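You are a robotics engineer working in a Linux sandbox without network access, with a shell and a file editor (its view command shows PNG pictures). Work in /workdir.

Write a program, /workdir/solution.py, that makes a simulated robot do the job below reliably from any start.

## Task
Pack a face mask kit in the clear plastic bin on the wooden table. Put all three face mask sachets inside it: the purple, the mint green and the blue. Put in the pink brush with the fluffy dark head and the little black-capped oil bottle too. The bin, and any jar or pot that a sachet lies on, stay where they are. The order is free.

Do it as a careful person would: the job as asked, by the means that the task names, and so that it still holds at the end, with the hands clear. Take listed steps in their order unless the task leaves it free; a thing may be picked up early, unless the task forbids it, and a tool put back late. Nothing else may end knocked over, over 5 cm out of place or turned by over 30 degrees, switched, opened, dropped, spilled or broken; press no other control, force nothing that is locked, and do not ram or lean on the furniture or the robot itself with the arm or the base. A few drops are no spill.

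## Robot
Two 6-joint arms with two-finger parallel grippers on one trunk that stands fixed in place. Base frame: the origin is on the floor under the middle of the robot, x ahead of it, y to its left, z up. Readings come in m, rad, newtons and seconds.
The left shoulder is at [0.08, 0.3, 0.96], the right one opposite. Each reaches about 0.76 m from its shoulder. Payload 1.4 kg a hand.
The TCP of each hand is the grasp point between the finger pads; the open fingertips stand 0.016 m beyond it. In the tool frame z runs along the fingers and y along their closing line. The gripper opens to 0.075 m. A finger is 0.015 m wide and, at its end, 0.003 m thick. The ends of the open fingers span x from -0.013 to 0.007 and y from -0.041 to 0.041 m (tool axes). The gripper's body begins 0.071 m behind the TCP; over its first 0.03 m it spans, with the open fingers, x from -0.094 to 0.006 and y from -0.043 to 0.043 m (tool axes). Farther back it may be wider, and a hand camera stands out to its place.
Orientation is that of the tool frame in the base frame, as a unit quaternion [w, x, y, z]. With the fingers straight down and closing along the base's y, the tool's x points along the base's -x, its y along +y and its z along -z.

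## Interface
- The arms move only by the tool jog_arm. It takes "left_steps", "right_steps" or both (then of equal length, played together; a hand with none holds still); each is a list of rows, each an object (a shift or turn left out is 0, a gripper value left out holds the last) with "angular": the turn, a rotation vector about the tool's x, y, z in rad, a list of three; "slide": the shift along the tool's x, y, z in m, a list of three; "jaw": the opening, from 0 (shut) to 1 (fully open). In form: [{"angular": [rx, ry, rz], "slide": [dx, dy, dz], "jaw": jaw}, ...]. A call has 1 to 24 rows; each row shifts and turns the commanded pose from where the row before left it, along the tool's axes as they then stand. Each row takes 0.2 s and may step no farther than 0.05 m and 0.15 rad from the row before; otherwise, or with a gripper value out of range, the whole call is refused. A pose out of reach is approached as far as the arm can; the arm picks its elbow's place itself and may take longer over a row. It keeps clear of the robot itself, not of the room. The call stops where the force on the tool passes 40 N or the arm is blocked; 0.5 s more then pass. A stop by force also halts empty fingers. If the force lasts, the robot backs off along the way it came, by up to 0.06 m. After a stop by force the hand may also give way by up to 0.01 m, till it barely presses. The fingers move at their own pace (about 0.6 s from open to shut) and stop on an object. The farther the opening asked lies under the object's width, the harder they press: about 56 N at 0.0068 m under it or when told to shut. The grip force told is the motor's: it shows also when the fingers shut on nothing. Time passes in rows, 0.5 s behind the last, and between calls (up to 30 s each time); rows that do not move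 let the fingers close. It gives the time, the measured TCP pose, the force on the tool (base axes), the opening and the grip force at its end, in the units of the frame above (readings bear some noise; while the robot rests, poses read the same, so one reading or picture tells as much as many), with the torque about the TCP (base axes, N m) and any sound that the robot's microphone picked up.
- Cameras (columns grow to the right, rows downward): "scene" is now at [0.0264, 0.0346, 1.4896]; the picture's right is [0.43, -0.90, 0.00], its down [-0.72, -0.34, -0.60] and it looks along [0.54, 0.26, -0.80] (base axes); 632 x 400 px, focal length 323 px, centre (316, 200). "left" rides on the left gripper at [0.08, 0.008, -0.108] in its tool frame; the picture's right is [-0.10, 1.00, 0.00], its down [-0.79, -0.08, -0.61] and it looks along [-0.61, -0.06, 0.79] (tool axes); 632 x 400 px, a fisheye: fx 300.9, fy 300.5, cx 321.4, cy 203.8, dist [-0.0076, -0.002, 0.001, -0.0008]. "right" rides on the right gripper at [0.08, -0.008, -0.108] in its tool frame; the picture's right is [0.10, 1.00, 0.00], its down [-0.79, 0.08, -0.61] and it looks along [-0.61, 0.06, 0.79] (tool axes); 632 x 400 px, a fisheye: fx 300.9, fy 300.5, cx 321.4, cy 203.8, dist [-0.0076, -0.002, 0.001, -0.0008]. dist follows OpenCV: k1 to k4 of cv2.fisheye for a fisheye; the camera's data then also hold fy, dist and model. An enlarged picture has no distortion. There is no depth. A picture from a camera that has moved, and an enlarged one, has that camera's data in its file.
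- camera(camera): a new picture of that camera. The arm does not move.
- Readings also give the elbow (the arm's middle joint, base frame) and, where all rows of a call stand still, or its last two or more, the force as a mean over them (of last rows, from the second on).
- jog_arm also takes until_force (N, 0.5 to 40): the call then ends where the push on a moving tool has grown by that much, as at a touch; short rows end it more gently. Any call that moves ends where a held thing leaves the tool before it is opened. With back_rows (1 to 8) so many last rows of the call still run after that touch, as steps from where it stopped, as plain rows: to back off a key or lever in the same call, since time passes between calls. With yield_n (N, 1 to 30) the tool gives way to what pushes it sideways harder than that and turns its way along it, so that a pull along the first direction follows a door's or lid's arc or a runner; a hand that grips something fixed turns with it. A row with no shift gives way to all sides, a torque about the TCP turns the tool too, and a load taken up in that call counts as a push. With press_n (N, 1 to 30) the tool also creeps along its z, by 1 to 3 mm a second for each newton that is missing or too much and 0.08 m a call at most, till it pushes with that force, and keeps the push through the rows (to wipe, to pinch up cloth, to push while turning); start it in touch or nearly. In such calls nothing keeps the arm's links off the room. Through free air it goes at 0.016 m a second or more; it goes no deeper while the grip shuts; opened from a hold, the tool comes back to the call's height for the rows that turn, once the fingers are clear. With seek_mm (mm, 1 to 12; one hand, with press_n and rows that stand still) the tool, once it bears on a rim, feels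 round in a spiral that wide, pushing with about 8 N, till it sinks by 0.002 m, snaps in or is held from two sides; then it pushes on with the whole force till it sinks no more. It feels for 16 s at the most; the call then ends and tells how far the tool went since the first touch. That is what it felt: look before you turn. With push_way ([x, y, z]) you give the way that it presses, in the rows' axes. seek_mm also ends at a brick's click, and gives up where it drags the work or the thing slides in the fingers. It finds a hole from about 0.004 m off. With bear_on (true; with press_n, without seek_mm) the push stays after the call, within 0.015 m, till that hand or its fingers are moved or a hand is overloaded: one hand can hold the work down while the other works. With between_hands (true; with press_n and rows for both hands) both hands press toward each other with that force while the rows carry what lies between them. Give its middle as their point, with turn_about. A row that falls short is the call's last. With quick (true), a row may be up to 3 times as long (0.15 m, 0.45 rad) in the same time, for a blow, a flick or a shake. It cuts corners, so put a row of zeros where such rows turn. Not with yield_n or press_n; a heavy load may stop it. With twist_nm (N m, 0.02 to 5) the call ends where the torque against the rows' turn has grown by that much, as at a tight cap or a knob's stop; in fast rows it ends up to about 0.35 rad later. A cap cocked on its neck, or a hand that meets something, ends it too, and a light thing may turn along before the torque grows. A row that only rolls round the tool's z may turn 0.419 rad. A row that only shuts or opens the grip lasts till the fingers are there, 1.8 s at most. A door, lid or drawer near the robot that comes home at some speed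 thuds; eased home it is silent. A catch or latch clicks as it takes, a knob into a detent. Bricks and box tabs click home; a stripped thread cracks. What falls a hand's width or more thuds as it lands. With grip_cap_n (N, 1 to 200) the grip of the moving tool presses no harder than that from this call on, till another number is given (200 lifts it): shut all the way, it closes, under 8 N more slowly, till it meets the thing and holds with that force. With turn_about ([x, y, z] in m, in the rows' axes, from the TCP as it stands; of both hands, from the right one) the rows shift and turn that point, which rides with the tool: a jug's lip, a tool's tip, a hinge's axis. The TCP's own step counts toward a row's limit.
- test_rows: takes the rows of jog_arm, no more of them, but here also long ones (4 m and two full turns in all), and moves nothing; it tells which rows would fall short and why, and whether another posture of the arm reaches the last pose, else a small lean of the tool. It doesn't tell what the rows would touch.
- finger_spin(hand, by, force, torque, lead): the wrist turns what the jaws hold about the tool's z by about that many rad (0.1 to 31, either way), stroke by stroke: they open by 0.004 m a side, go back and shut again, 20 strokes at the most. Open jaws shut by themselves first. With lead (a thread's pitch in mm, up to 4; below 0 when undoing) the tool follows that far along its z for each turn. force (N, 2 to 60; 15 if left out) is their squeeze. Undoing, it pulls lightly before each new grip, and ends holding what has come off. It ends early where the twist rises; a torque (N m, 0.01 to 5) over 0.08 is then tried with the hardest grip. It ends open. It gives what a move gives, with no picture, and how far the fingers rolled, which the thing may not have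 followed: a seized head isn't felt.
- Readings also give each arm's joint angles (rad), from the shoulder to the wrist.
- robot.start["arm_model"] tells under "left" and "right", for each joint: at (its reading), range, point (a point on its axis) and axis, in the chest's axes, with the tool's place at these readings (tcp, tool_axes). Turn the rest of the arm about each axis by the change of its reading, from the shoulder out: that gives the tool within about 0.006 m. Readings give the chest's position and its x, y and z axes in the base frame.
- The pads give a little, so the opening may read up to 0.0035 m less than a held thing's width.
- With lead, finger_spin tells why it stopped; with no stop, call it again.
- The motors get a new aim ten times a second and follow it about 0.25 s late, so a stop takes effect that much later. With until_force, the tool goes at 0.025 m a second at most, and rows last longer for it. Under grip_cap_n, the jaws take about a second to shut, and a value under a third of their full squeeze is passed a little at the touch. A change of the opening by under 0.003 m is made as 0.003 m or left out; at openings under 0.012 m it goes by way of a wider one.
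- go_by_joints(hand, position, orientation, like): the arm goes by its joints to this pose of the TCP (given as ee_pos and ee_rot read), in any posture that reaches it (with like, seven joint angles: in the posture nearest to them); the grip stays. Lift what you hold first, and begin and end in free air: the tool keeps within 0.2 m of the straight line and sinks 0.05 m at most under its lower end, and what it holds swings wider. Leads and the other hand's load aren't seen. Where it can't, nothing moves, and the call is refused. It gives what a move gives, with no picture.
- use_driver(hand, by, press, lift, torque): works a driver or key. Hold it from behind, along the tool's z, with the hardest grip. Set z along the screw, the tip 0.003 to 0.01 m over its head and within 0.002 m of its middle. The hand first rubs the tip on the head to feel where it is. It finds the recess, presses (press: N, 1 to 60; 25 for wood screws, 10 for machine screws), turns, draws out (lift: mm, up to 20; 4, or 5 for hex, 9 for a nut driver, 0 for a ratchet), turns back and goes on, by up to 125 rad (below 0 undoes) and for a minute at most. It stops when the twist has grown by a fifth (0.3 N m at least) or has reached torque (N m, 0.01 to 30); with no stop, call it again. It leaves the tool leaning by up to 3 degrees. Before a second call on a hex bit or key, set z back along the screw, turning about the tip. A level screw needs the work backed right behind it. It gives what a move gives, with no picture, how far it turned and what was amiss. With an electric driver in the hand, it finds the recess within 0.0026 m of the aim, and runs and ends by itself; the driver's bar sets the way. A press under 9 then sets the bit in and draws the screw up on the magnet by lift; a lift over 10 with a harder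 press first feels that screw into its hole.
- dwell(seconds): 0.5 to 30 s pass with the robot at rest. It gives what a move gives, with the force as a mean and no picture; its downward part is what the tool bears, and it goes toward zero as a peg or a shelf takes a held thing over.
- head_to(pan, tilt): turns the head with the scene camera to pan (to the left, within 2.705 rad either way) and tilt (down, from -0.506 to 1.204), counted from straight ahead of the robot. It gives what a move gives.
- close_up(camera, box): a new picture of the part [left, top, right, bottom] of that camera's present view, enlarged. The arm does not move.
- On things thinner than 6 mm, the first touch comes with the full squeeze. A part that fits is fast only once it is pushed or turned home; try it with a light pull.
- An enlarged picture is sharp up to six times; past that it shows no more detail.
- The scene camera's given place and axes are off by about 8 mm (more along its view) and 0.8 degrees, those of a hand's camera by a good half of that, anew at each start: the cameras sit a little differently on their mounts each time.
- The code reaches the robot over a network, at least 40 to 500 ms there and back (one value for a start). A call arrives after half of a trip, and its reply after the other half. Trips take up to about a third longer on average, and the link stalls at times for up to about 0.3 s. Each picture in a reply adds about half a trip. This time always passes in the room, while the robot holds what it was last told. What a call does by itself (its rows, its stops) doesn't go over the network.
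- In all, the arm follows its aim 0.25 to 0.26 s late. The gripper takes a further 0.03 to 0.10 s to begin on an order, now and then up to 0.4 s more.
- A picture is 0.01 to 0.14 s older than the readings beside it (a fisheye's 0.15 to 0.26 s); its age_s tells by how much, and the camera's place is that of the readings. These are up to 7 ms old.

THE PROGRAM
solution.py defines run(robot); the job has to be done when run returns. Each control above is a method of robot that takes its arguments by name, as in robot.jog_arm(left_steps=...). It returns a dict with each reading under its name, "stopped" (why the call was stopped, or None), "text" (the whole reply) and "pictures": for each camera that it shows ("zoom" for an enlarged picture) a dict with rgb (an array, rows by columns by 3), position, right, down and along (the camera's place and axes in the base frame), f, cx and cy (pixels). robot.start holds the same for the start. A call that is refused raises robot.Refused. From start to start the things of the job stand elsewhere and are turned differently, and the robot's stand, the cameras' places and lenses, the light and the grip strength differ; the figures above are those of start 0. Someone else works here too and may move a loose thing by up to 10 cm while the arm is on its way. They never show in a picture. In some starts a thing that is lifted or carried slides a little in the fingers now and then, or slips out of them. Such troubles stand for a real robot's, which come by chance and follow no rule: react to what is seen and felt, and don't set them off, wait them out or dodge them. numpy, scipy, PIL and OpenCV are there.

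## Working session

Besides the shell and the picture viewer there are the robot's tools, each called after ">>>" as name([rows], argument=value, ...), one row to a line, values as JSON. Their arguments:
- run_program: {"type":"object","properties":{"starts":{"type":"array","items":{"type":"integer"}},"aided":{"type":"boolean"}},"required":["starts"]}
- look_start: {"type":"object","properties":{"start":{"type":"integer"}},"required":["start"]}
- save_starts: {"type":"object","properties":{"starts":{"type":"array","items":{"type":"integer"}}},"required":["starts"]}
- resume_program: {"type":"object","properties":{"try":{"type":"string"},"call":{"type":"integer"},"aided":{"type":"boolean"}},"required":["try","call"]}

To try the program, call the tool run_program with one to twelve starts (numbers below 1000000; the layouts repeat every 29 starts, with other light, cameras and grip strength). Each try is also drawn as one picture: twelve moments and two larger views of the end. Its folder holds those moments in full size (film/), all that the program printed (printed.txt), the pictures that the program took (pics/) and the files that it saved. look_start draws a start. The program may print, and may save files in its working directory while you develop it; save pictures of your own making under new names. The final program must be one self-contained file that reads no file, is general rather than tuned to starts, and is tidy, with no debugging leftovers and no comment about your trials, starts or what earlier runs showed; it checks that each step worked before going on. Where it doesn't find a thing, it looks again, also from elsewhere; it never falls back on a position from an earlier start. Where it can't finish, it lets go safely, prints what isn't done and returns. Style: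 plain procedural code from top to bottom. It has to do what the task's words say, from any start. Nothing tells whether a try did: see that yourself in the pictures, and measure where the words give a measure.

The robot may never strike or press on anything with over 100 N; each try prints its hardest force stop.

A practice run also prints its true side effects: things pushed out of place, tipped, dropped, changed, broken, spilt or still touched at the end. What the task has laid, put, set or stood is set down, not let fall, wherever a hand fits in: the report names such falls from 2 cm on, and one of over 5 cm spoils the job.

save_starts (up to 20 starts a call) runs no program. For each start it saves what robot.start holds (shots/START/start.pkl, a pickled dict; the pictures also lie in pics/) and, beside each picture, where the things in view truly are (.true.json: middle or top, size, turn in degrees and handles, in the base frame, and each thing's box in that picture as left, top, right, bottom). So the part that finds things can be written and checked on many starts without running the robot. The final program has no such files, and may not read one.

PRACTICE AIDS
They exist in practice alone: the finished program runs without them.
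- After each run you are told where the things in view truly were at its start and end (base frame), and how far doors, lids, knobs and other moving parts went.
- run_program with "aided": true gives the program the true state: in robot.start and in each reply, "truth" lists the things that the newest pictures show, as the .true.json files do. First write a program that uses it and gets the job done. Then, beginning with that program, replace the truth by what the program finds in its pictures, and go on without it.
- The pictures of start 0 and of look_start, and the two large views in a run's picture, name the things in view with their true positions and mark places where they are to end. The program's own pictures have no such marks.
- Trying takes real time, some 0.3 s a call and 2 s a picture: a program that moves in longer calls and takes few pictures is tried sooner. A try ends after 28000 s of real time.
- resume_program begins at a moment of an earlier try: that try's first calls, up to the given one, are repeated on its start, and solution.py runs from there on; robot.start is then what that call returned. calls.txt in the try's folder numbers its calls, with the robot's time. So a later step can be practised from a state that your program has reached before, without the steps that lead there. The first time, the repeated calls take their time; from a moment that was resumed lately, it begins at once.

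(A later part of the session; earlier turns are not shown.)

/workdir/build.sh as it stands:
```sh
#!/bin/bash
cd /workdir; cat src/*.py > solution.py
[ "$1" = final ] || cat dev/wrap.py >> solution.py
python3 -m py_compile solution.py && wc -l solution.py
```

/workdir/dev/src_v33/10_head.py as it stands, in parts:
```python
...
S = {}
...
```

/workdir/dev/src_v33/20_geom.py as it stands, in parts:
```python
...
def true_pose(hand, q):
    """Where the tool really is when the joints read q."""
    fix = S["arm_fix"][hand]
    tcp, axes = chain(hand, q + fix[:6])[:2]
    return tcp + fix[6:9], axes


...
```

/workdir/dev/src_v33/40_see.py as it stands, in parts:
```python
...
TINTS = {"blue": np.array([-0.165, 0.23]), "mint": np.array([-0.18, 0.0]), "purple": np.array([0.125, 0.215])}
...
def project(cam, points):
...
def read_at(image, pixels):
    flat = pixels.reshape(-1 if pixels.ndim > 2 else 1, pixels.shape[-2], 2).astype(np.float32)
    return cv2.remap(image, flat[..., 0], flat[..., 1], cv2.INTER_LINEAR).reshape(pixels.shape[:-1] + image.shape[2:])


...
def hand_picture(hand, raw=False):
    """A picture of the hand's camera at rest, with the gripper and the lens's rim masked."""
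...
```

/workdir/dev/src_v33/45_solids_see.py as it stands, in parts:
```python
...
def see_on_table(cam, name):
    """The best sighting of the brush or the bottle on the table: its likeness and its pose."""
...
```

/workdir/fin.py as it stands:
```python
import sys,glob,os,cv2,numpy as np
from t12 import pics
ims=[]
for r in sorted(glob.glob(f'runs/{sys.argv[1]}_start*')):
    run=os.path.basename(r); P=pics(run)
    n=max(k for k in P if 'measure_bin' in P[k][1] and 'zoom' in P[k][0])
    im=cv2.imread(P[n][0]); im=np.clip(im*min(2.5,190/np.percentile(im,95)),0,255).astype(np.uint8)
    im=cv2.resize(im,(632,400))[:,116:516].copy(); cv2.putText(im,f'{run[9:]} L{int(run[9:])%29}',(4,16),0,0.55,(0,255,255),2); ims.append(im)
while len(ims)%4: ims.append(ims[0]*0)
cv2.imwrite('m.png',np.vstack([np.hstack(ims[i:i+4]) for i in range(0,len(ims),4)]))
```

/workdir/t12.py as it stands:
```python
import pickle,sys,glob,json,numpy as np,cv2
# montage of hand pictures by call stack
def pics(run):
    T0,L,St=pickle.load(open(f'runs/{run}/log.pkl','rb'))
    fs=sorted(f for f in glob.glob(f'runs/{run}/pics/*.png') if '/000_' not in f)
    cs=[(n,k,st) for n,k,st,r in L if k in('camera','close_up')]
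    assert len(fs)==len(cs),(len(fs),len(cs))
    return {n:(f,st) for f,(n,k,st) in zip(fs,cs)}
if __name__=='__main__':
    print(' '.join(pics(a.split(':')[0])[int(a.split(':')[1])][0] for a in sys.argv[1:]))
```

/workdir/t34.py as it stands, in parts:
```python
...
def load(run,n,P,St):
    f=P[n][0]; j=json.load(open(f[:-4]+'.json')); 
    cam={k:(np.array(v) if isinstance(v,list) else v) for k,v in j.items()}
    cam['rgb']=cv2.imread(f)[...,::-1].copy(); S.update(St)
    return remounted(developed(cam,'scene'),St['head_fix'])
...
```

>>> run_program(starts=[9359,9360,9361,9362,9363,9349,9347,9343,9338,9339,9345,9351])

```text
start 9359: the program ran to its end; ended at 424 s after 211 calls; force stops 0; side effects: none; picture: runs/033_start9359/film.png
truly, at the start (base frame, m): face mask sachet middle [0.61, -0.147, 0.855], turned -90.0 degrees; clear organiser bin middle [0.473, 0.081, 0.837], turned 116.0 degrees; face mask sachet middle [0.71, 0.263, 0.897], turned -90.0 degrees; face mask sachet middle [0.53, 0.313, 0.855], turned -90.0 degrees; makeup brush middle [0.43, 0.381, 0.816], turned -87.0 degrees; oil dropper bottle middle [0.42, -0.117, 0.84], turned -90.0 degrees; lid middle [0.53, 0.313, 0.848], turned -90.0 degrees; face cream jar middle [0.53, 0.313, 0.825], turned -90.0 degrees; lid middle [0.42, -0.117, 0.874], turned -90.0 degrees; lid middle [0.61, -0.147, 0.848], turned -90.0 degrees; clay mask jar middle [0.61, -0.147, 0.825], turned -90.0 degrees; cotton bud pot middle [0.71, 0.263, 0.847], turned -90.0 degrees
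truly, at the end (base frame, m): face mask sachet middle [0.484, 0.086, 0.816]; clear organiser bin middle [0.473, 0.081, 0.837], turned 116.0 degrees; face mask sachet middle [0.483, 0.085, 0.812]; face mask sachet middle [0.481, 0.087, 0.806]; makeup brush middle [0.469, 0.087, 0.835], turned 57.0 degrees; oil dropper bottle middle [0.382, 0.082, 0.845], turned -78.0 degrees; lid middle [0.609, -0.147, 0.848], turned -90.0 degrees
The kit is packed.

start 9360: the program ran to its end; ended at 387 s after 198 calls; force stops 0; side effects: none; picture: runs/033_start9360/film.png
truly, at the start (base frame, m): face mask sachet middle [0.61, -0.014, 0.855], turned -90.0 degrees; clear organiser bin middle [0.53, 0.191, 0.837], turned -71.0 degrees; face mask sachet middle [0.71, 0.396, 0.897], turned -90.0 degrees; face mask sachet middle [0.53, 0.446, 0.855], turned -90.0 degrees; makeup brush middle [0.383, 0.541, 0.816], turned 20.0 degrees; oil dropper bottle middle [0.42, 0.016, 0.84], turned -90.0 degrees; face cream jar middle [0.53, 0.446, 0.825], turned -90.0 degrees; lid middle [0.42, 0.016, 0.874], turned -90.0 degrees; cotton bud pot middle [0.71, 0.396, 0.847], turned -90.0 degrees; clay mask jar middle [0.61, -0.014, 0.825], turned -90.0 degrees
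truly, at the end (base frame, m): face mask sachet middle [0.541, 0.194, 0.816]; clear organiser bin middle [0.53, 0.191, 0.837], turned -71.0 degrees; face mask sachet middle [0.54, 0.194, 0.812]; face mask sachet middle [0.539, 0.194, 0.806]; makeup brush middle [0.523, 0.189, 0.836], turned 49.0 degrees; oil dropper bottle middle [0.44, 0.205, 0.845], turned -89.0 degrees
The kit is packed.

start 9361: the program ran to its end; ended at 409 s after 210 calls; force stops 0; side effects: none; picture: runs/033_start9361/film.png
truly, at the start (base frame, m): face mask sachet middle [0.61, -0.07, 0.855], turned -90.0 degrees; clear organiser bin middle [0.568, 0.155, 0.837], turned -162.0 degrees; face mask sachet middle [0.71, 0.34, 0.897], turned -90.0 degrees; face mask sachet middle [0.53, 0.39, 0.855], turned -90.0 degrees; makeup brush middle [0.357, 0.408, 0.816], turned -100.0 degrees; oil dropper bottle middle [0.42, -0.04, 0.84], turned -90.0 degrees; lid middle [0.53, 0.39, 0.848], turned -90.0 degrees; face cream jar middle [0.53, 0.39, 0.825], turned -90.0 degrees; lid middle [0.42, -0.04, 0.874], turned -90.0 degrees; cotton bud pot middle [0.71, 0.34, 0.847], turned -90.0 degrees; clay mask jar middle [0.61, -0.07, 0.825], turned -90.0 degrees
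truly, at the end (base frame, m): face mask sachet middle [0.572, 0.145, 0.817]; clear organiser bin middle [0.568, 0.155, 0.837], turned -162.0 degrees; face mask sachet middle [0.571, 0.145, 0.812]; face mask sachet middle [0.572, 0.146, 0.806]; makeup brush middle [0.572, 0.155, 0.836], turned -99.0 degrees; oil dropper bottle middle [0.502, 0.219, 0.844], turned -141.0 degrees
truly, parts that move: dial turns from 0 (shut) to 355 (open) degrees: 0 at the start, 0 to 0 on the way, 0 at the end
The kit is packed.

start 9362: the program ran to its end; ended at 386 s after 204 calls; force stops 0; side effects: none; picture: runs/033_start9362/film.png
truly, at the start (base frame, m): face mask sachet middle [0.61, -0.171, 0.855], turned -90.0 degrees; clear organiser bin middle [0.455, 0.053, 0.837], turned 141.0 degrees; face mask sachet middle [0.71, 0.239, 0.897], turned -90.0 degrees; face mask sachet middle [0.53, 0.289, 0.855], turned -90.0 degrees; makeup brush middle [0.391, 0.336, 0.816], turned 19.0 degrees; oil dropper bottle middle [0.42, -0.141, 0.84], turned -90.0 degrees; lid middle [0.53, 0.289, 0.848], turned -90.0 degrees; face cream jar middle [0.53, 0.289, 0.825], turned -90.0 degrees; lid middle [0.42, -0.141, 0.874], turned -90.0 degrees; lid middle [0.61, -0.171, 0.848], turned -90.0 degrees; clay mask jar middle [0.61, -0.171, 0.825], turned -90.0 degrees; cotton bud pot middle [0.71, 0.239, 0.847], turned -90.0 degrees
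truly, at the end (base frame, m): face mask sachet middle [0.463, 0.062, 0.816]; clear organiser bin middle [0.455, 0.053, 0.837], turned 141.0 degrees; face mask sachet middle [0.462, 0.061, 0.812]; face mask sachet middle [0.449, 0.046, 0.806]; makeup brush middle [0.473, 0.058, 0.829], turned -95.0 degrees; oil dropper bottle middle [0.372, 0.016, 0.847], turned -53.0 degrees; lid middle [0.606, -0.171, 0.848], turned -91.0 degrees; clay mask jar middle [0.606, -0.171, 0.825], turned -91.0 degrees
truly, parts that move: dial turns from 0 (shut) to 355 (open) degrees: 0 at the start, 0 to 0 on the way, 0 at the end
The kit is packed.

start 9363: the program ran to its end; ended at 444 s after 213 calls; force stops 0; side effects: none; picture: runs/033_start9363/film.png
truly, at the start (base frame, m): face mask sachet middle [0.561, -0.23, 0.855], turned -90.0 degrees; clear organiser bin middle [0.554, -0.013, 0.837], turned 23.0 degrees; face mask sachet middle [0.661, 0.18, 0.897], turned -90.0 degrees; face mask sachet middle [0.481, 0.23, 0.855], turned -90.0 degrees; makeup brush middle [0.354, 0.232, 0.816], turned -85.0 degrees; oil dropper bottle middle [0.371, -0.2, 0.84], turned -90.0 degrees; lid middle [0.371, -0.2, 0.874], turned -90.0 degrees; lid middle [0.481, 0.23, 0.848], turned -90.0 degrees; face cream jar middle [0.481, 0.23, 0.825], turned -90.0 degrees; lid middle [0.561, -0.23, 0.848], turned -90.0 degrees; clay mask jar middle [0.561, -0.23, 0.825], turned -90.0 degrees; cotton bud pot middle [0.661, 0.18, 0.848], turned -90.0 degrees
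truly, at the end (base frame, m): face mask sachet middle [0.559, -0.024, 0.818]; clear organiser bin middle [0.554, -0.013, 0.837], turned 23.0 degrees; face mask sachet middle [0.559, -0.023, 0.814]; face mask sachet middle [0.558, -0.022, 0.806]; makeup brush middle [0.559, -0.008, 0.838], turned -89.0 degrees; oil dropper bottle middle [0.484, 0.045, 0.845], turned -73.0 degrees; lid middle [0.557, -0.23, 0.848], turned -91.0 degrees; clay mask jar middle [0.557, -0.23, 0.825], turned -91.0 degrees
The kit is packed.

start 9349: the program ran to its end; ended at 407 s after 214 calls; force stops 0; side effects: none; picture: runs/033_start9349/film.png
truly, at the start (base frame, m): face mask sachet middle [0.66, -0.018, 0.855], turned -90.0 degrees; clear organiser bin middle [0.469, 0.212, 0.837], turned 176.0 degrees; face mask sachet middle [0.76, 0.392, 0.897], turned -90.0 degrees; face mask sachet middle [0.58, 0.442, 0.855], turned -90.0 degrees; makeup brush middle [0.478, 0.461, 0.816], turned -68.0 degrees; oil dropper bottle middle [0.47, 0.012, 0.84], turned -90.0 degrees; lid middle [0.58, 0.442, 0.848], turned -90.0 degrees; lid middle [0.47, 0.012, 0.874], turned -90.0 degrees; face cream jar middle [0.58, 0.442, 0.825], turned -90.0 degrees; clay mask jar middle [0.66, -0.018, 0.825], turned -90.0 degrees
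truly, at the end (base frame, m): face mask sachet middle [0.469, 0.201, 0.816]; clear organiser bin middle [0.469, 0.212, 0.837], turned 176.0 degrees; face mask sachet middle [0.468, 0.201, 0.812]; face mask sachet middle [0.47, 0.221, 0.806]; makeup brush middle [0.474, 0.187, 0.823], turned 48.0 degrees; oil dropper bottle middle [0.436, 0.296, 0.847], turned -155.0 degrees; dial middle [0.05, -0.67, 0.868], turned to 0.0 degrees (shut 0.0, open 355.0); kitchen timer middle [0.05, -0.67, 0.837], turned -170.0 degrees
truly, parts that move: dial turns from 0 (shut) to 355 (open) degrees: 0 at the start, 0 to 0 on the way, 0 at the end
purple sachet: the purple sachet is not seen where it was
The kit is packed.

start 9347: the program ran to its end; ended at 430 s after 215 calls; force stops 0; side effects: none; picture: runs/033_start9347/film.png
truly, at the start (base frame, m): face mask sachet middle [0.61, 0.008, 0.855], turned -90.0 degrees; clear organiser bin middle [0.596, 0.214, 0.837], turned -115.0 degrees; face mask sachet middle [0.71, 0.418, 0.897], turned -90.0 degrees; face mask sachet middle [0.53, 0.468, 0.855], turned -90.0 degrees; makeup brush middle [0.432, 0.463, 0.816], turned 91.0 degrees; oil dropper bottle middle [0.42, 0.038, 0.84], turned -90.0 degrees; face cream jar middle [0.53, 0.468, 0.825], turned -90.0 degrees; lid middle [0.42, 0.038, 0.874], turned -90.0 degrees; cotton bud pot middle [0.71, 0.418, 0.847], turned -90.0 degrees; clay mask jar middle [0.61, 0.008, 0.825], turned -90.0 degrees
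truly, at the end (base frame, m): face mask sachet middle [0.607, 0.21, 0.816]; clear organiser bin middle [0.596, 0.214, 0.837], turned -115.0 degrees; face mask sachet middle [0.606, 0.209, 0.812]; face mask sachet middle [0.605, 0.21, 0.806]; makeup brush middle [0.594, 0.208, 0.836], turned 9.0 degrees; oil dropper bottle middle [0.54, 0.288, 0.845], turned -132.0 degrees
The kit is packed.

start 9343: the program ran to its end; ended at 402 s after 214 calls; force stops 0; side effects: none; picture: runs/033_start9343/film.png
truly, at the start (base frame, m): face mask sachet middle [0.61, -0.038, 0.855], turned -90.0 degrees; clear organiser bin middle [0.538, 0.151, 0.837], turned 56.0 degrees; face mask sachet middle [0.71, 0.372, 0.897], turned -90.0 degrees; face mask sachet middle [0.53, 0.422, 0.855], turned -90.0 degrees; makeup brush middle [0.44, 0.304, 0.816], turned 180.0 degrees; oil dropper bottle middle [0.42, -0.008, 0.84], turned -90.0 degrees; lid middle [0.53, 0.422, 0.848], turned -90.0 degrees; face cream jar middle [0.53, 0.422, 0.825], turned -90.0 degrees; lid middle [0.42, -0.008, 0.874], turned -90.0 degrees; cotton bud pot middle [0.71, 0.372, 0.847], turned -90.0 degrees; clay mask jar middle [0.61, -0.038, 0.825], turned -90.0 degrees
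truly, at the end (base frame, m): face mask sachet middle [0.547, 0.144, 0.815]; clear organiser bin middle [0.538, 0.151, 0.837], turned 56.0 degrees; face mask sachet middle [0.547, 0.145, 0.811]; face mask sachet middle [0.546, 0.146, 0.806]; makeup brush middle [0.552, 0.138, 0.826], turned -173.0 degrees; oil dropper bottle middle [0.494, 0.23, 0.845], turned -138.0 degrees
The kit is packed.

start 9338: the program ran to its end; ended at 420 s after 203 calls; force stops 0; side effects: none; picture: runs/033_start9338/film.png
truly, at the start (base frame, m): face mask sachet middle [0.61, -0.019, 0.855], turned -90.0 degrees; clear organiser bin middle [0.47, 0.169, 0.837], turned -68.0 degrees; face mask sachet middle [0.71, 0.391, 0.897], turned -90.0 degrees; face mask sachet middle [0.53, 0.441, 0.855], turned -90.0 degrees; makeup brush middle [0.394, 0.561, 0.816], turned 80.0 degrees; oil dropper bottle middle [0.42, 0.011, 0.84], turned -90.0 degrees; face cream jar middle [0.53, 0.441, 0.825], turned -90.0 degrees; lid middle [0.42, 0.011, 0.874], turned -90.0 degrees; cotton bud pot middle [0.71, 0.391, 0.847], turned -90.0 degrees; clay mask jar middle [0.61, -0.019, 0.825], turned -90.0 degrees
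truly, at the end (base frame, m): face mask sachet middle [0.481, 0.173, 0.817]; clear organiser bin middle [0.47, 0.169, 0.837], turned -68.0 degrees; face mask sachet middle [0.48, 0.173, 0.812]; face mask sachet middle [0.479, 0.172, 0.806]; makeup brush middle [0.47, 0.164, 0.837], turned 52.0 degrees; oil dropper bottle middle [0.38, 0.175, 0.844], turned -72.0 degrees
truly, parts that move: dial turns from 0 (shut) to 355 (open) degrees: 0 at the start, 0 to 0 on the way, 0 at the end
The kit is packed.

start 9339: the program ran to its end; ended at 413 s after 203 calls; force stops 0; side effects: none; picture: runs/033_start9339/film.png
truly, at the start (base frame, m): face mask sachet middle [0.61, -0.039, 0.855], turned -90.0 degrees; clear organiser bin middle [0.627, 0.15, 0.837], turned -3.0 degrees; face mask sachet middle [0.71, 0.371, 0.897], turned -90.0 degrees; face mask sachet middle [0.53, 0.421, 0.855], turned -90.0 degrees; makeup brush middle [0.408, 0.496, 0.816], turned -60.0 degrees; oil dropper bottle middle [0.42, -0.009, 0.84], turned -90.0 degrees; face cream jar middle [0.53, 0.421, 0.825], turned -90.0 degrees; lid middle [0.42, -0.009, 0.874], turned -90.0 degrees; cotton bud pot middle [0.71, 0.371, 0.847], turned -90.0 degrees; clay mask jar middle [0.61, -0.039, 0.825], turned -90.0 degrees
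truly, at the end (base frame, m): face mask sachet middle [0.626, 0.138, 0.817]; clear organiser bin middle [0.627, 0.15, 0.837], turned -3.0 degrees; face mask sachet middle [0.626, 0.139, 0.813]; face mask sachet middle [0.626, 0.14, 0.806]; makeup brush middle [0.625, 0.127, 0.822], turned 132.0 degrees; oil dropper bottle middle [0.675, 0.228, 0.844], turned -92.0 degrees
The kit is packed.

start 9345: the program ran to its end; ended at 411 s after 205 calls; force stops 0; side effects: none; picture: runs/033_start9345/film.png
truly, at the start (base frame, m): face mask sachet middle [0.56, -0.033, 0.855], turned -90.0 degrees; clear organiser bin middle [0.385, 0.154, 0.837], turned -75.0 degrees; face mask sachet middle [0.66, 0.377, 0.897], turned -90.0 degrees; face mask sachet middle [0.48, 0.427, 0.855], turned -90.0 degrees; makeup brush middle [0.362, 0.464, 0.816], turned -85.0 degrees; oil dropper bottle middle [0.37, -0.003, 0.84], turned -90.0 degrees; cotton bud pot middle [0.66, 0.377, 0.847], turned -90.0 degrees; lid middle [0.37, -0.003, 0.874], turned -90.0 degrees; clay mask jar middle [0.56, -0.033, 0.825], turned -90.0 degrees
truly, at the end (base frame, m): face mask sachet middle [0.396, 0.157, 0.817]; clear organiser bin middle [0.385, 0.154, 0.837], turned -75.0 degrees; face mask sachet middle [0.396, 0.157, 0.813]; face mask sachet middle [0.395, 0.156, 0.806]; makeup brush middle [0.396, 0.154, 0.83], turned -123.0 degrees; oil dropper bottle middle [0.295, 0.175, 0.844], turned -18.0 degrees; lid middle [0.479, 0.427, 0.848], turned -90.0 degrees; face cream jar middle [0.479, 0.427, 0.825], turned -90.0 degrees
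The kit is packed.

start 9351: the program ran to its end; ended at 512 s after 210 calls; force stops 0; side effects: none; picture: runs/033_start9351/film.png
truly, at the start (base frame, m): face mask sachet middle [0.61, -0.019, 0.855], turned -90.0 degrees; clear organiser bin middle [0.599, 0.183, 0.837], turned -21.0 degrees; face mask sachet middle [0.71, 0.391, 0.897], turned -90.0 degrees; face mask sachet middle [0.53, 0.441, 0.855], turned -90.0 degrees; makeup brush middle [0.402, 0.369, 0.816], turned -50.0 degrees; oil dropper bottle middle [0.42, 0.011, 0.84], turned -90.0 degrees; face cream jar middle [0.53, 0.441, 0.825], turned -90.0 degrees; lid middle [0.42, 0.011, 0.874], turned -90.0 degrees; cotton bud pot middle [0.71, 0.391, 0.847], turned -90.0 degrees; clay mask jar middle [0.61, -0.019, 0.825], turned -90.0 degrees
truly, at the end (base frame, m): face mask sachet middle [0.604, 0.193, 0.816]; clear organiser bin middle [0.599, 0.183, 0.837], turned -21.0 degrees; face mask sachet middle [0.596, 0.18, 0.81]; face mask sachet middle [0.598, 0.187, 0.806]; makeup brush middle [0.621, 0.173, 0.833], turned 93.0 degrees; oil dropper bottle middle [0.532, 0.122, 0.846], turned -37.0 degrees; dial middle [0.0, -0.62, 0.868], turned to 0.0 degrees (shut 0.0, open 355.0); kitchen timer middle [0.0, -0.62, 0.837], turned -170.0 degrees
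truly, parts that move: dial turns from 0 (shut) to 355 (open) degrees: 0 at the start, 0 to 0 on the way, 0 at the end
The kit is packed.
```

```bash
cd /workdir && python3 fin.py 033; grep -B1 FAILED runs/033_*/log.txt | cut -c1-170; grep -h "heard" runs/033_*/log.txt | cut -c1-140 | head; grep -H fit_arm runs/033_start9351/log.txt
```

```text
runs/033_start9347/log.txt-#160 take_sachet ['purple', 'left'] {name:purple, grip:(-0.005541, 1, -0.002059), lift:([0.5474 0.0091 0.8535 0.5534 0.009  0.9035 0.5654 0.008
runs/033_start9347/log.txt:#166 FAILED the bin is not seen where it was in lay_sachet>check_bin>g>still_there
--
runs/033_start9349/log.txt-#157 fit_sachet ['purple'] ([ 0.669  -0.005   3.152   0.8443], 0.5217)
runs/033_start9349/log.txt:#157 FAILED the purple sachet is not seen where it was in g>take_sachet>g>still_there
--
runs/033_start9359/log.txt-#180 take_solid ['brush', 'left'] {name:brush, grip:(0, -1, 0), standing:False, offset:[-0.0031 -0.      0.0072], gap:0.025, lift:([0.4289 0.37
runs/033_start9359/log.txt:#186 FAILED the bin is not seen where it was in set_solid_down>check_bin>g>still_there
runs/033_start9351/log.txt:#47 fit_arm ['left'] 0.5439
runs/033_start9351/log.txt:#73 fit_arm ['right'] 0.5196
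```

View /workdir/m.png

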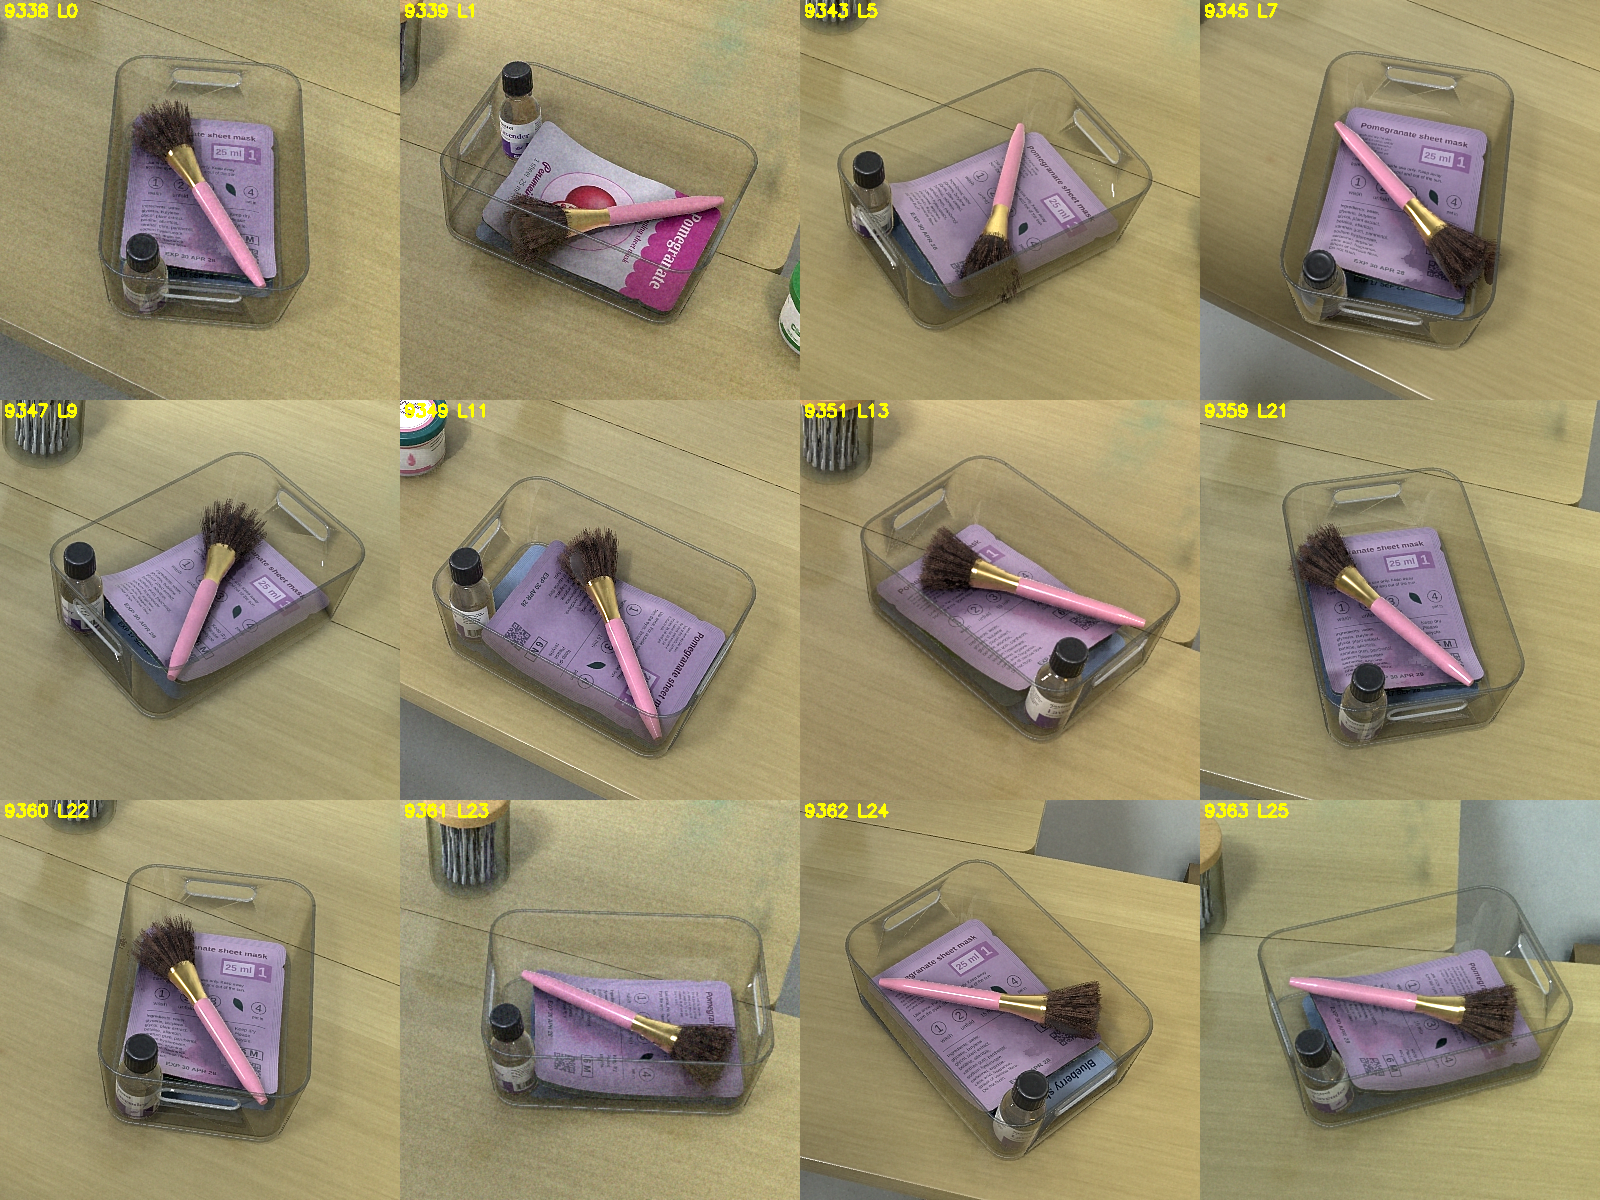

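```bash
cd /workdir && cat > t49.py <<'P'
from t34 import *
for r in sorted(glob.glob('runs/02[79]_start*')+glob.glob('runs/033_start*')):
    T0,L,St=pickle.load(open(f'{r}/log.pkl','rb')); S.update(St); log=open(f'{r}/log.txt').read(); o=r[5:]
    for m in re.finditer(r"#(\d+) take_(?:solid|sachet) \['(\w+)', '(\w+)'",log):
        n,name,hand=int(m[1]),m[2],m[3]; seq=[]
        for k,c,st,rd in L:
            if k<n or c!='jog_arm': continue
            if 'set_gap' in st or 'park' in st: break
            seq.append((st,rd))
        gaps=np.array([rd[hand+'_finger_gap'] for st,rd in seq])*1e3
        z=lambda rd: true_pose(hand,np.delete(rd[hand+'_joint angles'],2))[0][2]
        if name in TINTS: o+=f' |{gaps[0]:.1f}>{gaps[-1]:.1f}'
        else: o+=f' |{name[:2]} {gaps[0]:.1f}>{gaps[-1]:.1f} dz{(z(seq[-1][1])-z(seq[0][1]))*1e3:.0f} F{seq[-1][1][hand+"_contact_force"][2]:.0f}'
    print(o)
P
python3 t49.py
```

```text
027_start9280 |1.8>1.8 |bo 22.5>22.5 dz7 F2 |1.8>1.8 |1.8>1.8 |br 13.1>13.1 dz21 F1
027_start9281 |2.0>2.0 |bo 22.9>22.9 dz7 F1 |2.0>2.0 |2.0>2.0 |br 13.2>13.2 dz25 F2
027_start9287 |1.9>1.9 |bo 22.6>22.6 dz7 F2 |1.7>1.7 |1.9>1.9 |br 13.3>13.3 dz21 F1
027_start9292 |1.8>1.8 |bo 22.7>22.7 dz8 F0 |1.8>1.8 |1.8>1.8 |br 13.3>13.3 dz24 F1
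027_start9293 |1.8>1.8 |bo 22.7>22.7 dz8 F1 |2.2>2.2 |1.8>1.8 |br 13.3>13.3 dz28 F1
027_start9294 |2.0>2.0 |bo 22.7>22.7 dz6 F1 |2.0>2.0 |2.0>2.0 |br 13.2>13.2 dz28 F2
027_start9295 |1.9>1.9 |bo 23.0>23.0 dz8 F2 |1.9>1.9 |1.9>1.9 |br 14.2>13.9 dz26 F6
027_start9296 |2.8>2.0 |bo 22.4>22.4 dz8 F1 |1.8>1.8 |1.8>1.8 |br 13.2>13.2 dz19 F2
027_start9299 |1.1>0.8 |bo 22.7>22.7 dz8 F0 |1.9>1.9 |1.9>1.9 |br 12.7>12.7 dz21 F2
027_start9306 |1.9>1.9 |bo 22.6>22.6 dz8 F2 |1.9>1.9 |1.9>1.9 |br 13.3>13.3 dz19 F1
027_start9307 |1.9>1.9 |bo 22.6>22.6 dz8 F1 |1.9>1.9 |2.0>1.9 |br 12.9>12.9 dz26 F0
027_start9308 |1.9>1.9 |bo 22.6>22.6 dz6 F2 |1.9>1.9 |1.9>1.9 |br 13.3>13.3 dz22 F1
029_start9311 |1.8>1.8 |bo 24.0>23.3 dz8 F2 |1.8>2.0 |1.9>1.9 |br 13.1>13.1 dz25 F2
029_start9312 |1.9>1.9 |bo 23.0>22.7 dz8 F-0 |1.9>1.9 |1.9>1.9 |br 13.5>13.5 dz31 F1
029_start9313 |1.8>1.8 |bo 22.7>22.7 dz8 F0 |1.8>1.8 |1.8>1.8 |br 13.3>13.3 dz33 F2
029_start9314 |1.9>1.9 |bo 22.9>0.0 dz78 F1 |1.9>1.9 |1.9>1.9 |br 12.9>12.9 dz23 F0
029_start9315 |1.9>1.9 |bo 22.8>22.8 dz7 F1 |1.9>1.9 |1.9>1.9 |br 13.4>13.2 dz31 F2
029_start9317 |1.9>1.9 |bo 22.7>22.7 dz8 F1 |1.9>1.9 |1.9>1.9 |br 13.0>13.0 dz28 F1
029_start9318 |1.9>1.9 |bo 23.2>23.2 dz7 F1 |1.9>1.9 |1.9>1.9 |br 13.6>13.6 dz26 F2
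029_start9319 |1.9>1.9 |bo 22.9>22.9 dz8 F2 |1.9>1.9 |1.9>1.9 |br 13.3>13.2 dz29 F2
029_start9320 |1.8>1.8 |bo 23.1>22.8 dz8 F2 |1.8>1.8 |1.8>1.8 |br 12.3>12.3 dz26 F1
029_start9326 |1.9>1.9 |bo 22.6>22.6 dz8 F1 |1.9>1.9 |1.9>1.9 |br 12.9>12.9 dz26 F2
029_start9327 |1.5>1.5 |bo 22.8>22.4 dz8 F1 |1.9>1.9 |1.9>1.9 |br 13.7>13.7 dz28 F2
029_start9329 |1.8>1.8 |bo 22.7>22.7 dz8 F1 |1.8>2.0 |2.0>2.0 |br 13.2>13.2 dz31 F2
033_start9338 |2.1>2.1 |bo 22.9>22.6 dz8 F2 |1.8>1.8 |1.8>1.8 |br 13.3>13.3 dz26 F2
033_start9339 |2.0>2.0 |bo 22.8>22.8 dz8 F1 |2.0>2.0 |1.9>1.9 |br 12.9>12.9 dz31 F1
033_start9343 |1.9>1.9 |bo 24.7>23.0 dz7 F2 |1.9>1.9 |1.9>1.9 |br 12.5>12.5 dz19 F1
033_start9345 |2.0>2.0 |bo 22.9>22.7 dz7 F0 |2.0>2.0 |2.0>2.0 |br 13.1>13.1 dz27 F2
033_start9347 |2.0>2.0 |bo 23.0>23.0 dz7 F1 |2.0>2.0 |2.0>2.0 |br 13.2>13.0 dz25 F1
033_start9349 |2.0>2.0 |bo 22.8>22.6 dz7 F2 |1.9>1.9 |1.9>1.9 |br 13.3>13.3 dz26 F2
033_start9351 |1.9>1.9 |bo 22.8>22.8 dz7 F-0 |1.9>1.9 |1.9>1.9 |br 13.3>13.3 dz33 F0
033_start9359 |1.9>1.9 |bo 22.7>22.7 dz7 F-0 |1.9>1.9 |1.9>1.9 |br 13.0>13.0 dz29 F2
033_start9360 |2.0>1.8 |bo 23.3>23.3 dz7 F0 |2.0>2.0 |2.0>2.0 |br 14.0>14.0 dz24 F0
033_start9361 |1.9>1.9 |bo 22.8>22.8 dz8 F2 |1.9>1.9 |1.9>1.9 |br 12.9>12.9 dz29 F0
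033_start9362 |2.1>2.1 |bo 23.4>23.4 dz8 F1 |1.8>1.8 |2.1>2.1 |br 12.9>12.9 dz26 F1
033_start9363 |1.9>1.9 |bo 26.7>22.9 dz8 F3 |1.9>1.9 |1.9>1.9 |br 13.0>13.0 dz30 F1
```

```bash
cd /workdir && cat > t50.py <<'P'
from t34 import *
np.set_printoptions(precision=1,suppress=True,linewidth=200)
for r in sorted(glob.glob('runs/02[79]_start*')+glob.glob('runs/033_start*')):
    T0,L,St=pickle.load(open(f'{r}/log.pkl','rb')); S.update(St); log=open(f'{r}/log.txt').read()
    m=re.search(r"#(\d+) take_solid \['bottle', '(\w+)'\] \{name:bottle, grip:\(([^)]*)\)",log); n,hand=int(m[1]),m[2]
    R={l[0]:l[3] for l in L}; z=lambda rd: true_pose(hand,np.delete(rd[hand+'_joint angles'],2))[0]
    g=[R[k][hand+'_finger_gap']*1e3 for k in (n,n+1)]
    if g[0]>23.05 or '9314' in r or '930' in r: print(r[5:],hand,m[3],np.array(g),'z',round(z(R[n])[2],4),'moved',(z(R[n])-z(R[n-1]))*1e3,'F',R[n-1][hand+'_contact_force'],R[n][hand+'_contact_force'],R[n][hand+'_grip_force'])
P
python3 t50.py; grep -A3 "plan_sachet \['blue" runs/027_start9299/log.txt | cut -c1-220; grep -B6 "plan_sachet \['blue" runs/027_start9299/log.txt | grep "blue"| cut -c1-220
```

```text
027_start9306 left 0.2618, -1, 0.033 [22.6 22.6] z 0.8734 moved [-0.9 -1.6 -0.4] F [0.4, -0.5, -1.2] [-1.2, 1.3, 0.9] 39.4
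027_start9307 right 0.9599, 1, 0.033 [22.6 22.6] z 0.8697 moved [0.2 0.3 0.2] F [-0.5, 1.7, 2.7] [0.1, 0.2, -0.2] 35.9
027_start9308 left 0.5236, 1, 0.033 [22.6 22.6] z 0.8728 moved [0. 0. 0.] F [-0.6, -0.5, 1.3] [-0.2, -1.2, 2.1] 35.3
029_start9311 right 0.2618, 1, 0.033 [24.  23.4] z 0.8724 moved [ 0.  -0.3 -0.3] F [-0.1, 0.8, 1.7] [-1.5, -0.5, 1.3] 38.8
029_start9314 left 0.5236, 1, 0.033 [22.9  0. ] z 0.8725 moved [1.6 0.3 0.8] F [-1.9, 0.2, 1.1] [-0.3, -0.4, 1.1] 38.9
029_start9318 left 0.5236, 1, 0.033 [23.2 23.2] z 0.8716 moved [-0.4 -0.7 -1.1] F [-1.6, 1.2, 0.7] [-1.3, 0.3, 1.6] 34.6
029_start9320 left 0.5236, 1, 0.033 [23.1 23.1] z 0.8713 moved [-0.2 -0.1 -0.4] F [-1.2, 0.2, -0.6] [-3.1, 2.6, 0.0] 33.2
033_start9343 left 0.5236, 1, 0.033 [24.7 23.1] z 0.871 moved [-1.5  0.3 -1.6] F [-0.2, -0.2, 0.8] [0.3, 0.6, 1.5] 39.3
033_start9360 left 0.5236, 1, 0.033 [23.3 23.3] z 0.8733 moved [1.3 0.7 1. ] F [-1.3, -0.3, 1.6] [-0.4, 1.1, 2.4] 39.3
033_start9362 right 0.2618, 1, 0.033 [23.4 23.4] z 0.8724 moved [-0.2 -1.9 -1.5] F [0.2, 0.0, 1.1] [-0.6, 0.6, 1.8] 35.8
033_start9363 left 0.733, 1, 0.033 [26.7 22.9] z 0.8676 moved [-1.5  0.3  0.6] F [-0.3, 0.9, -1.5] [-0.9, 2.0, 0.5] 32.9
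#78 plan_sachet ['blue'] (1.154, right, (0.2618, -1, -0.015), (3.142, 0.4363))
#82 fit_sachet ['blue'] ([0.5793 0.1786 3.1481 0.856 ], 0.75)
#82 still_there ['blue'] True
#86 take_sachet ['blue', 'right'] {name:blue, grip:(0.2613, -1, -0.01521), lift:([[0.5154 0.1632 0.858 ]
#78 fit_sachet ['blue'] ([0.5795 0.1773 3.1425 0.856 ], 1)
#78 plan_sachet ['blue'] (1.154, right, (0.2618, -1, -0.015), (3.142, 0.4363))
```

```bash
cd /workdir && python3 - <<'P'
import pickle
T0,L,St=pickle.load(open('runs/027_start9299/log.pkl','rb'))
for n,k,st,r in L[83:98]:
    if 'right_finger_gap' in r: print(n,st[-40:],r['right_finger_gap'],r['right_grip_force'],r['right_contact_force'])
P
cat > solution.py <<'P'
def run(robot):
    out=[]
    for hand in ("left","right"):
        for k in range(2):
            robot.jog_arm(**{hand+"_steps":[{"jaw":0.45}]})
            r=robot.jog_arm(**{hand+"_steps":[{"jaw":0.0},{},{},{}]},grip_cap_n=5.0); out.append((r[hand+"_finger_gap"],r[hand+"_grip_force"]))
        r=robot.jog_arm(**{hand+"_steps":[{"slide":[0,0,-0.02]}]*2}); out.append((r[hand+"_finger_gap"],r[hand+"_grip_force"]))
    print(out)
P
```

```text
84 g>take_sachet>straight>follow>jog 0.0343 0.1 [-7.8, -11.9, 2.9]
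85 take_sachet>settle>straight>follow>jog 0.0343 0.0 [-4.9, -6.9, 1.3]
86 pack_sachet>g>take_sachet>shut>jog 0.0011 39.3 [-1.9, -2.9, 0.2]
87 pack_sachet>deliver>straight>follow>jog 0.0011 39.6 [6.2, 9.7, -0.7]
88 lay_sachet>carry>swing>follow>jog 0.0011 39.3 [-1.0, 1.0, -1.1]
89 carry>settle>straight>follow>jog 0.0011 39.8 [7.9, 2.7, 2.6]
91 deliver>lay_sachet>straight>follow>jog 0.0011 38.6 [-0.1, 0.6, -0.1]
92 deliver>lay_sachet>straight>follow>jog 0.0011 38.1 [4.2, 2.8, 2.0]
93 deliver>lay_sachet>straight>follow>jog 0.0008 37.6 [-11.2, -6.3, -1.1]
94 ck_sachet>deliver>lay_sachet>set_gap>jog 0.0162 0.4 [0.3, 1.1, 0.1]
95 deliver>lay_sachet>straight>follow>jog 0.0162 0.1 [-0.6, -0.4, -2.2]
96 pack_sachet>park>swing>follow>jog 0.0162 0.2 [3.2, -2.0, 2.8]
```

>>> run_program(starts=[9299,9327], aided=true)

```text
start 9299: the program ran to its end; ended at 20 s after 10 calls; force stops 0; side effects: none; picture: runs/034_start9299/film.png
truly, at the start (base frame, m): face mask sachet middle [0.66, -0.281, 0.855], turned -90.0 degrees; clear organiser bin middle [0.576, -0.05, 0.837], turned -109.0 degrees; face mask sachet middle [0.76, 0.129, 0.897], turned -90.0 degrees; face mask sachet middle [0.58, 0.179, 0.855], turned -90.0 degrees; makeup brush middle [0.438, 0.226, 0.816], turned -175.0 degrees; oil dropper bottle middle [0.47, -0.251, 0.84], turned -90.0 degrees; lid middle [0.47, -0.251, 0.874], turned -90.0 degrees; lid middle [0.58, 0.179, 0.848], turned -90.0 degrees; face cream jar middle [0.58, 0.179, 0.825], turned -90.0 degrees; lid middle [0.66, -0.281, 0.848], turned -90.0 degrees; clay mask jar middle [0.66, -0.281, 0.825], turned -90.0 degrees; cotton bud pot middle [0.76, 0.129, 0.847], turned -90.0 degrees
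truly, at the end (base frame, m): face mask sachet middle [0.66, -0.281, 0.855], turned -90.0 degrees; clear organiser bin middle [0.576, -0.05, 0.837], turned -109.0 degrees; face mask sachet middle [0.76, 0.129, 0.897], turned -90.0 degrees; face mask sachet middle [0.58, 0.179, 0.855], turned -90.0 degrees; makeup brush middle [0.438, 0.226, 0.816], turned -175.0 degrees; oil dropper bottle middle [0.47, -0.251, 0.84], turned -90.0 degrees; lid middle [0.47, -0.251, 0.874], turned -90.0 degrees; lid middle [0.58, 0.179, 0.848], turned -90.0 degrees; face cream jar middle [0.58, 0.179, 0.825], turned -90.0 degrees; lid middle [0.66, -0.281, 0.848], turned -90.0 degrees; clay mask jar middle [0.66, -0.281, 0.825], turned -90.0 degrees; cotton bud pot middle [0.76, 0.129, 0.847], turned -90.0 degrees
[(0.0, 0.2), (0.0, 0.1), (0.0, 0.1), (0.0, 0.3), (0.0, 0.0), (0.0, 0.0)]

start 9327: the program ran to its end; ended at 22 s after 10 calls; force stops 0; side effects: none; picture: runs/034_start9327/film.png
truly, at the start (base frame, m): face mask sachet middle [0.61, -0.082, 0.855], turned -90.0 degrees; clear organiser bin middle [0.491, 0.136, 0.837], turned 148.0 degrees; face mask sachet middle [0.71, 0.328, 0.897], turned -90.0 degrees; face mask sachet middle [0.53, 0.378, 0.855], turned -90.0 degrees; makeup brush middle [0.447, 0.418, 0.816], turned 88.0 degrees; oil dropper bottle middle [0.42, -0.052, 0.84], turned -90.0 degrees; lid middle [0.53, 0.378, 0.848], turned -90.0 degrees; face cream jar middle [0.53, 0.378, 0.825], turned -90.0 degrees; lid middle [0.42, -0.052, 0.874], turned -90.0 degrees; lid middle [0.61, -0.082, 0.848], turned -90.0 degrees; clay mask jar middle [0.61, -0.082, 0.825], turned -90.0 degrees; cotton bud pot middle [0.71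, 0.328, 0.847], turned -90.0 degrees
truly, at the end (base frame, m): face mask sachet middle [0.61, -0.082, 0.855], turned -90.0 degrees; clear organiser bin middle [0.491, 0.136, 0.837], turned 148.0 degrees; face mask sachet middle [0.71, 0.328, 0.897], turned -90.0 degrees; face mask sachet middle [0.53, 0.378, 0.855], turned -90.0 degrees; makeup brush middle [0.447, 0.418, 0.816], turned 88.0 degrees; oil dropper bottle middle [0.42, -0.052, 0.84], turned -90.0 degrees; lid middle [0.53, 0.378, 0.848], turned -90.0 degrees; face cream jar middle [0.53, 0.378, 0.825], turned -90.0 degrees; lid middle [0.42, -0.052, 0.874], turned -90.0 degrees; lid middle [0.61, -0.082, 0.848], turned -90.0 degrees; clay mask jar middle [0.61, -0.082, 0.825], turned -90.0 degrees; cotton bud pot middle [0.71, 0.328, 0.847], turned -90.0 degrees
[(0.0, 0.1), (0.0, 0.1), (0.0, 0.0), (0.0004, 0.1), (0.0, 0.7), (0.0, 0.3)]
```

```bash
cd /workdir && ./build.sh >/dev/null; python3 - <<'P'
import pickle,glob,re
o=[]
for r in sorted(glob.glob('runs/02[579]_start*')+glob.glob('runs/033_start*')):
    T0,L,St=pickle.load(open(f'{r}/log.pkl','rb')); log=open(f'{r}/log.txt').read(); R={l[0]:l[3] for l in L}
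    for m in re.finditer(r"#(\d+) take_sachet \['(\w+)', '(\w+)'",log):
        n=int(m[1]); o.append((R[n][m[3]+'_grip_force'],R[n+1][m[3]+'_grip_force'],R[n][m[3]+'_finger_gap'],r[-4:],m[2],round(R[n]['clock']-R[n-1]['clock'],1)))
o.sort(); print(o[:6]); print(o[-10:]); print(o[len(o)//2],len(o))
P
```

```text
[(2.8, 3.3, 0.0021, '9338', 'blue', 3.5), (3.6, 3.5, 0.002, '9349', 'blue', 3.2), (3.6, 4.0, 0.0019, '9318', 'mint', 3.4), (3.6, 4.1, 0.0019, '9315', 'purple', 3.8), (4.0, 3.5, 0.002, '9339', 'blue', 3.8), (4.3, 4.0, 0.0019, '9315', 'blue', 4.0)]
[(9.6, 9.2, 0.002, '9017', 'purple', 3.7), (10.1, 9.8, 0.002, '8994', 'purple', 3.2), (16.2, 16.0, 0.0018, '9311', 'mint', 3.2), (16.4, 16.1, 0.0018, '9311', 'blue', 3.1), (17.5, 17.6, 0.0018, '9329', 'mint', 3.2), (20.4, 19.6, 0.0017, '9287', 'mint', 3.3), (21.7, 20.8, 0.0018, '8997', 'purple', 3.4), (21.9, 21.6, 0.0019, '9299', 'mint', 3.3), (35.1, 35.3, 0.0015, '9327', 'blue', 3.4), (39.3, 39.6, 0.0011, '9299', 'blue', 3.3)]
(7.3, 7.5, 0.0021, '9362', 'purple', 3.5) 144
```

```bash
cd /workdir && cat > t51.py <<'P'
import os
from t34 import *
from multiprocessing import Pool
np.set_printoptions(precision=3,suppress=True,linewidth=200)
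def one(r):
    run=os.path.basename(r); T0,L,St=pickle.load(open(f'{r}/log.pkl','rb')); P=pics(run); log=open(f'{r}/log.txt').read()
    R={l[0]:l[3] for l in L}; out=[]; nl=int(re.search(r"#(\d+) fit_arm \['left",log)[1])
    ref={k:[np.array(x.split(),float) for x in re.search(r"see_on_table \['%s'\] \([\d.]+, \(\[([^\]]*)\], \[([^\]]*)\]"%k,log).groups()] for k in('brush','bottle')}
    for n in sorted(P):
        if 'calibrate_arm' not in P[n][1]: continue
        hand='left' if '_left' in P[n][0] else 'right'
        f=P[n][0]; j=json.load(open(f[:-4]+'.json')); pic={k:(np.array(v) if isinstance(v,list) else v) for k,v in j.items()}; pic['rgb']=cv2.imread(f)[...,::-1].copy()
        class Rb:
            def dwell(s,**k): return R[n-1]
            def camera(s,camera): return {'pictures':{camera:pic}}
        S.update(St); S['robot']=Rb(); cam=hand_picture(hand)
        for k in ref:
            sc,pose=see_on_table(cam,k); px=project(cam,ref[k][0]+np.array([[-0.04],[0.04]])*ref[k][1]); vis=(read_at(cam['free'],px)>0).all()
            err=np.linalg.norm(pose[0]-ref[k][0]) if pose else 9; ok=err<0.015 and pose[1]@ref[k][1]>0.95
            out.append((k,vis,ok,sc,err,run[4:],n,pose))
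    return out
if __name__=='__main__':
    O=[x for r in Pool(2).map(one,sorted(glob.glob('runs/033_start*'))) for x in r]
    for k in('brush','bottle'):
        V=[x for x in O if x[0]==k and x[1]]; print(k,'visible',len(V),'ok',sum(x[2] for x in V),'scores',np.percentile([x[3]*x[2] for x in V],[10,25,50,75]),'err',np.percentile([x[4] for x in V if x[2] and x[3]>0.75],[50,90,100]))
        for x in sorted([x for x in O if x[0]==k and not x[2]],key=lambda x:-x[3])[:6]: print('   false',round(x[3],2),round(x[4],3),x[5:7],x[7][1])
P
time OMP_NUM_THREADS=1 python3 t51.py
```

```text
brush visible 45 ok 34 scores [0.    0.423 0.84  0.941] err [0.004 0.007 0.009]
   false 0.7 0.017 ('start9347', 65) [0.011 1.    0.065]
   false 0.68 0.077 ('start9349', 42) [-0.3    0.954  0.065]
   false 0.51 0.025 ('start9362', 64) [0.904 0.427 0.065]
   false 0.42 0.039 ('start9343', 58) [-0.999  0.034  0.065]Traceback (most recent call last):
  File "/workdir/t51.py", line 26, in <module>
    for x in sorted([x for x in O if x[0]==k and not x[2]],key=lambda x:-x[3])[:6]: print('   false',round(x[3],2),round(x[4],3),x[5:7],x[7][1])
                                                                                                                                        ~~~~^^^
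TypeError: 'NoneType' object is not subscriptable

real	0m22.495s
user	0m37.290s
sys	0m3.775s
```

```bash
cd /workdir && sed -i 's/x\[5:7\],x\[7\]\[1\])/x[5:7],x[7] and x[7][1])/' t51.py && OMP_NUM_THREADS=1 python3 t51.py | tail -7
```

```text
bottle visible 44 ok 24 scores [0.    0.    0.574 0.783] err [0.002 0.003 0.005]
   false 0.82 0.022 ('start9347', 35) [0. 0. 1.]
   false 0.7 0.047 ('start9345', 51) [-0.21   0.978  0.   ]
   false 0.65 0.292 ('start9349', 68) [-0.012  1.     0.   ]
   false 0.64 0.034 ('start9362', 58) [-0.002  1.     0.   ]
   false 0.61 0.298 ('start9339', 73) [0.119 0.993 0.   ]
   false 0.61 0.383 ('start9349', 74) [ 1.    -0.027  0.   ]
```

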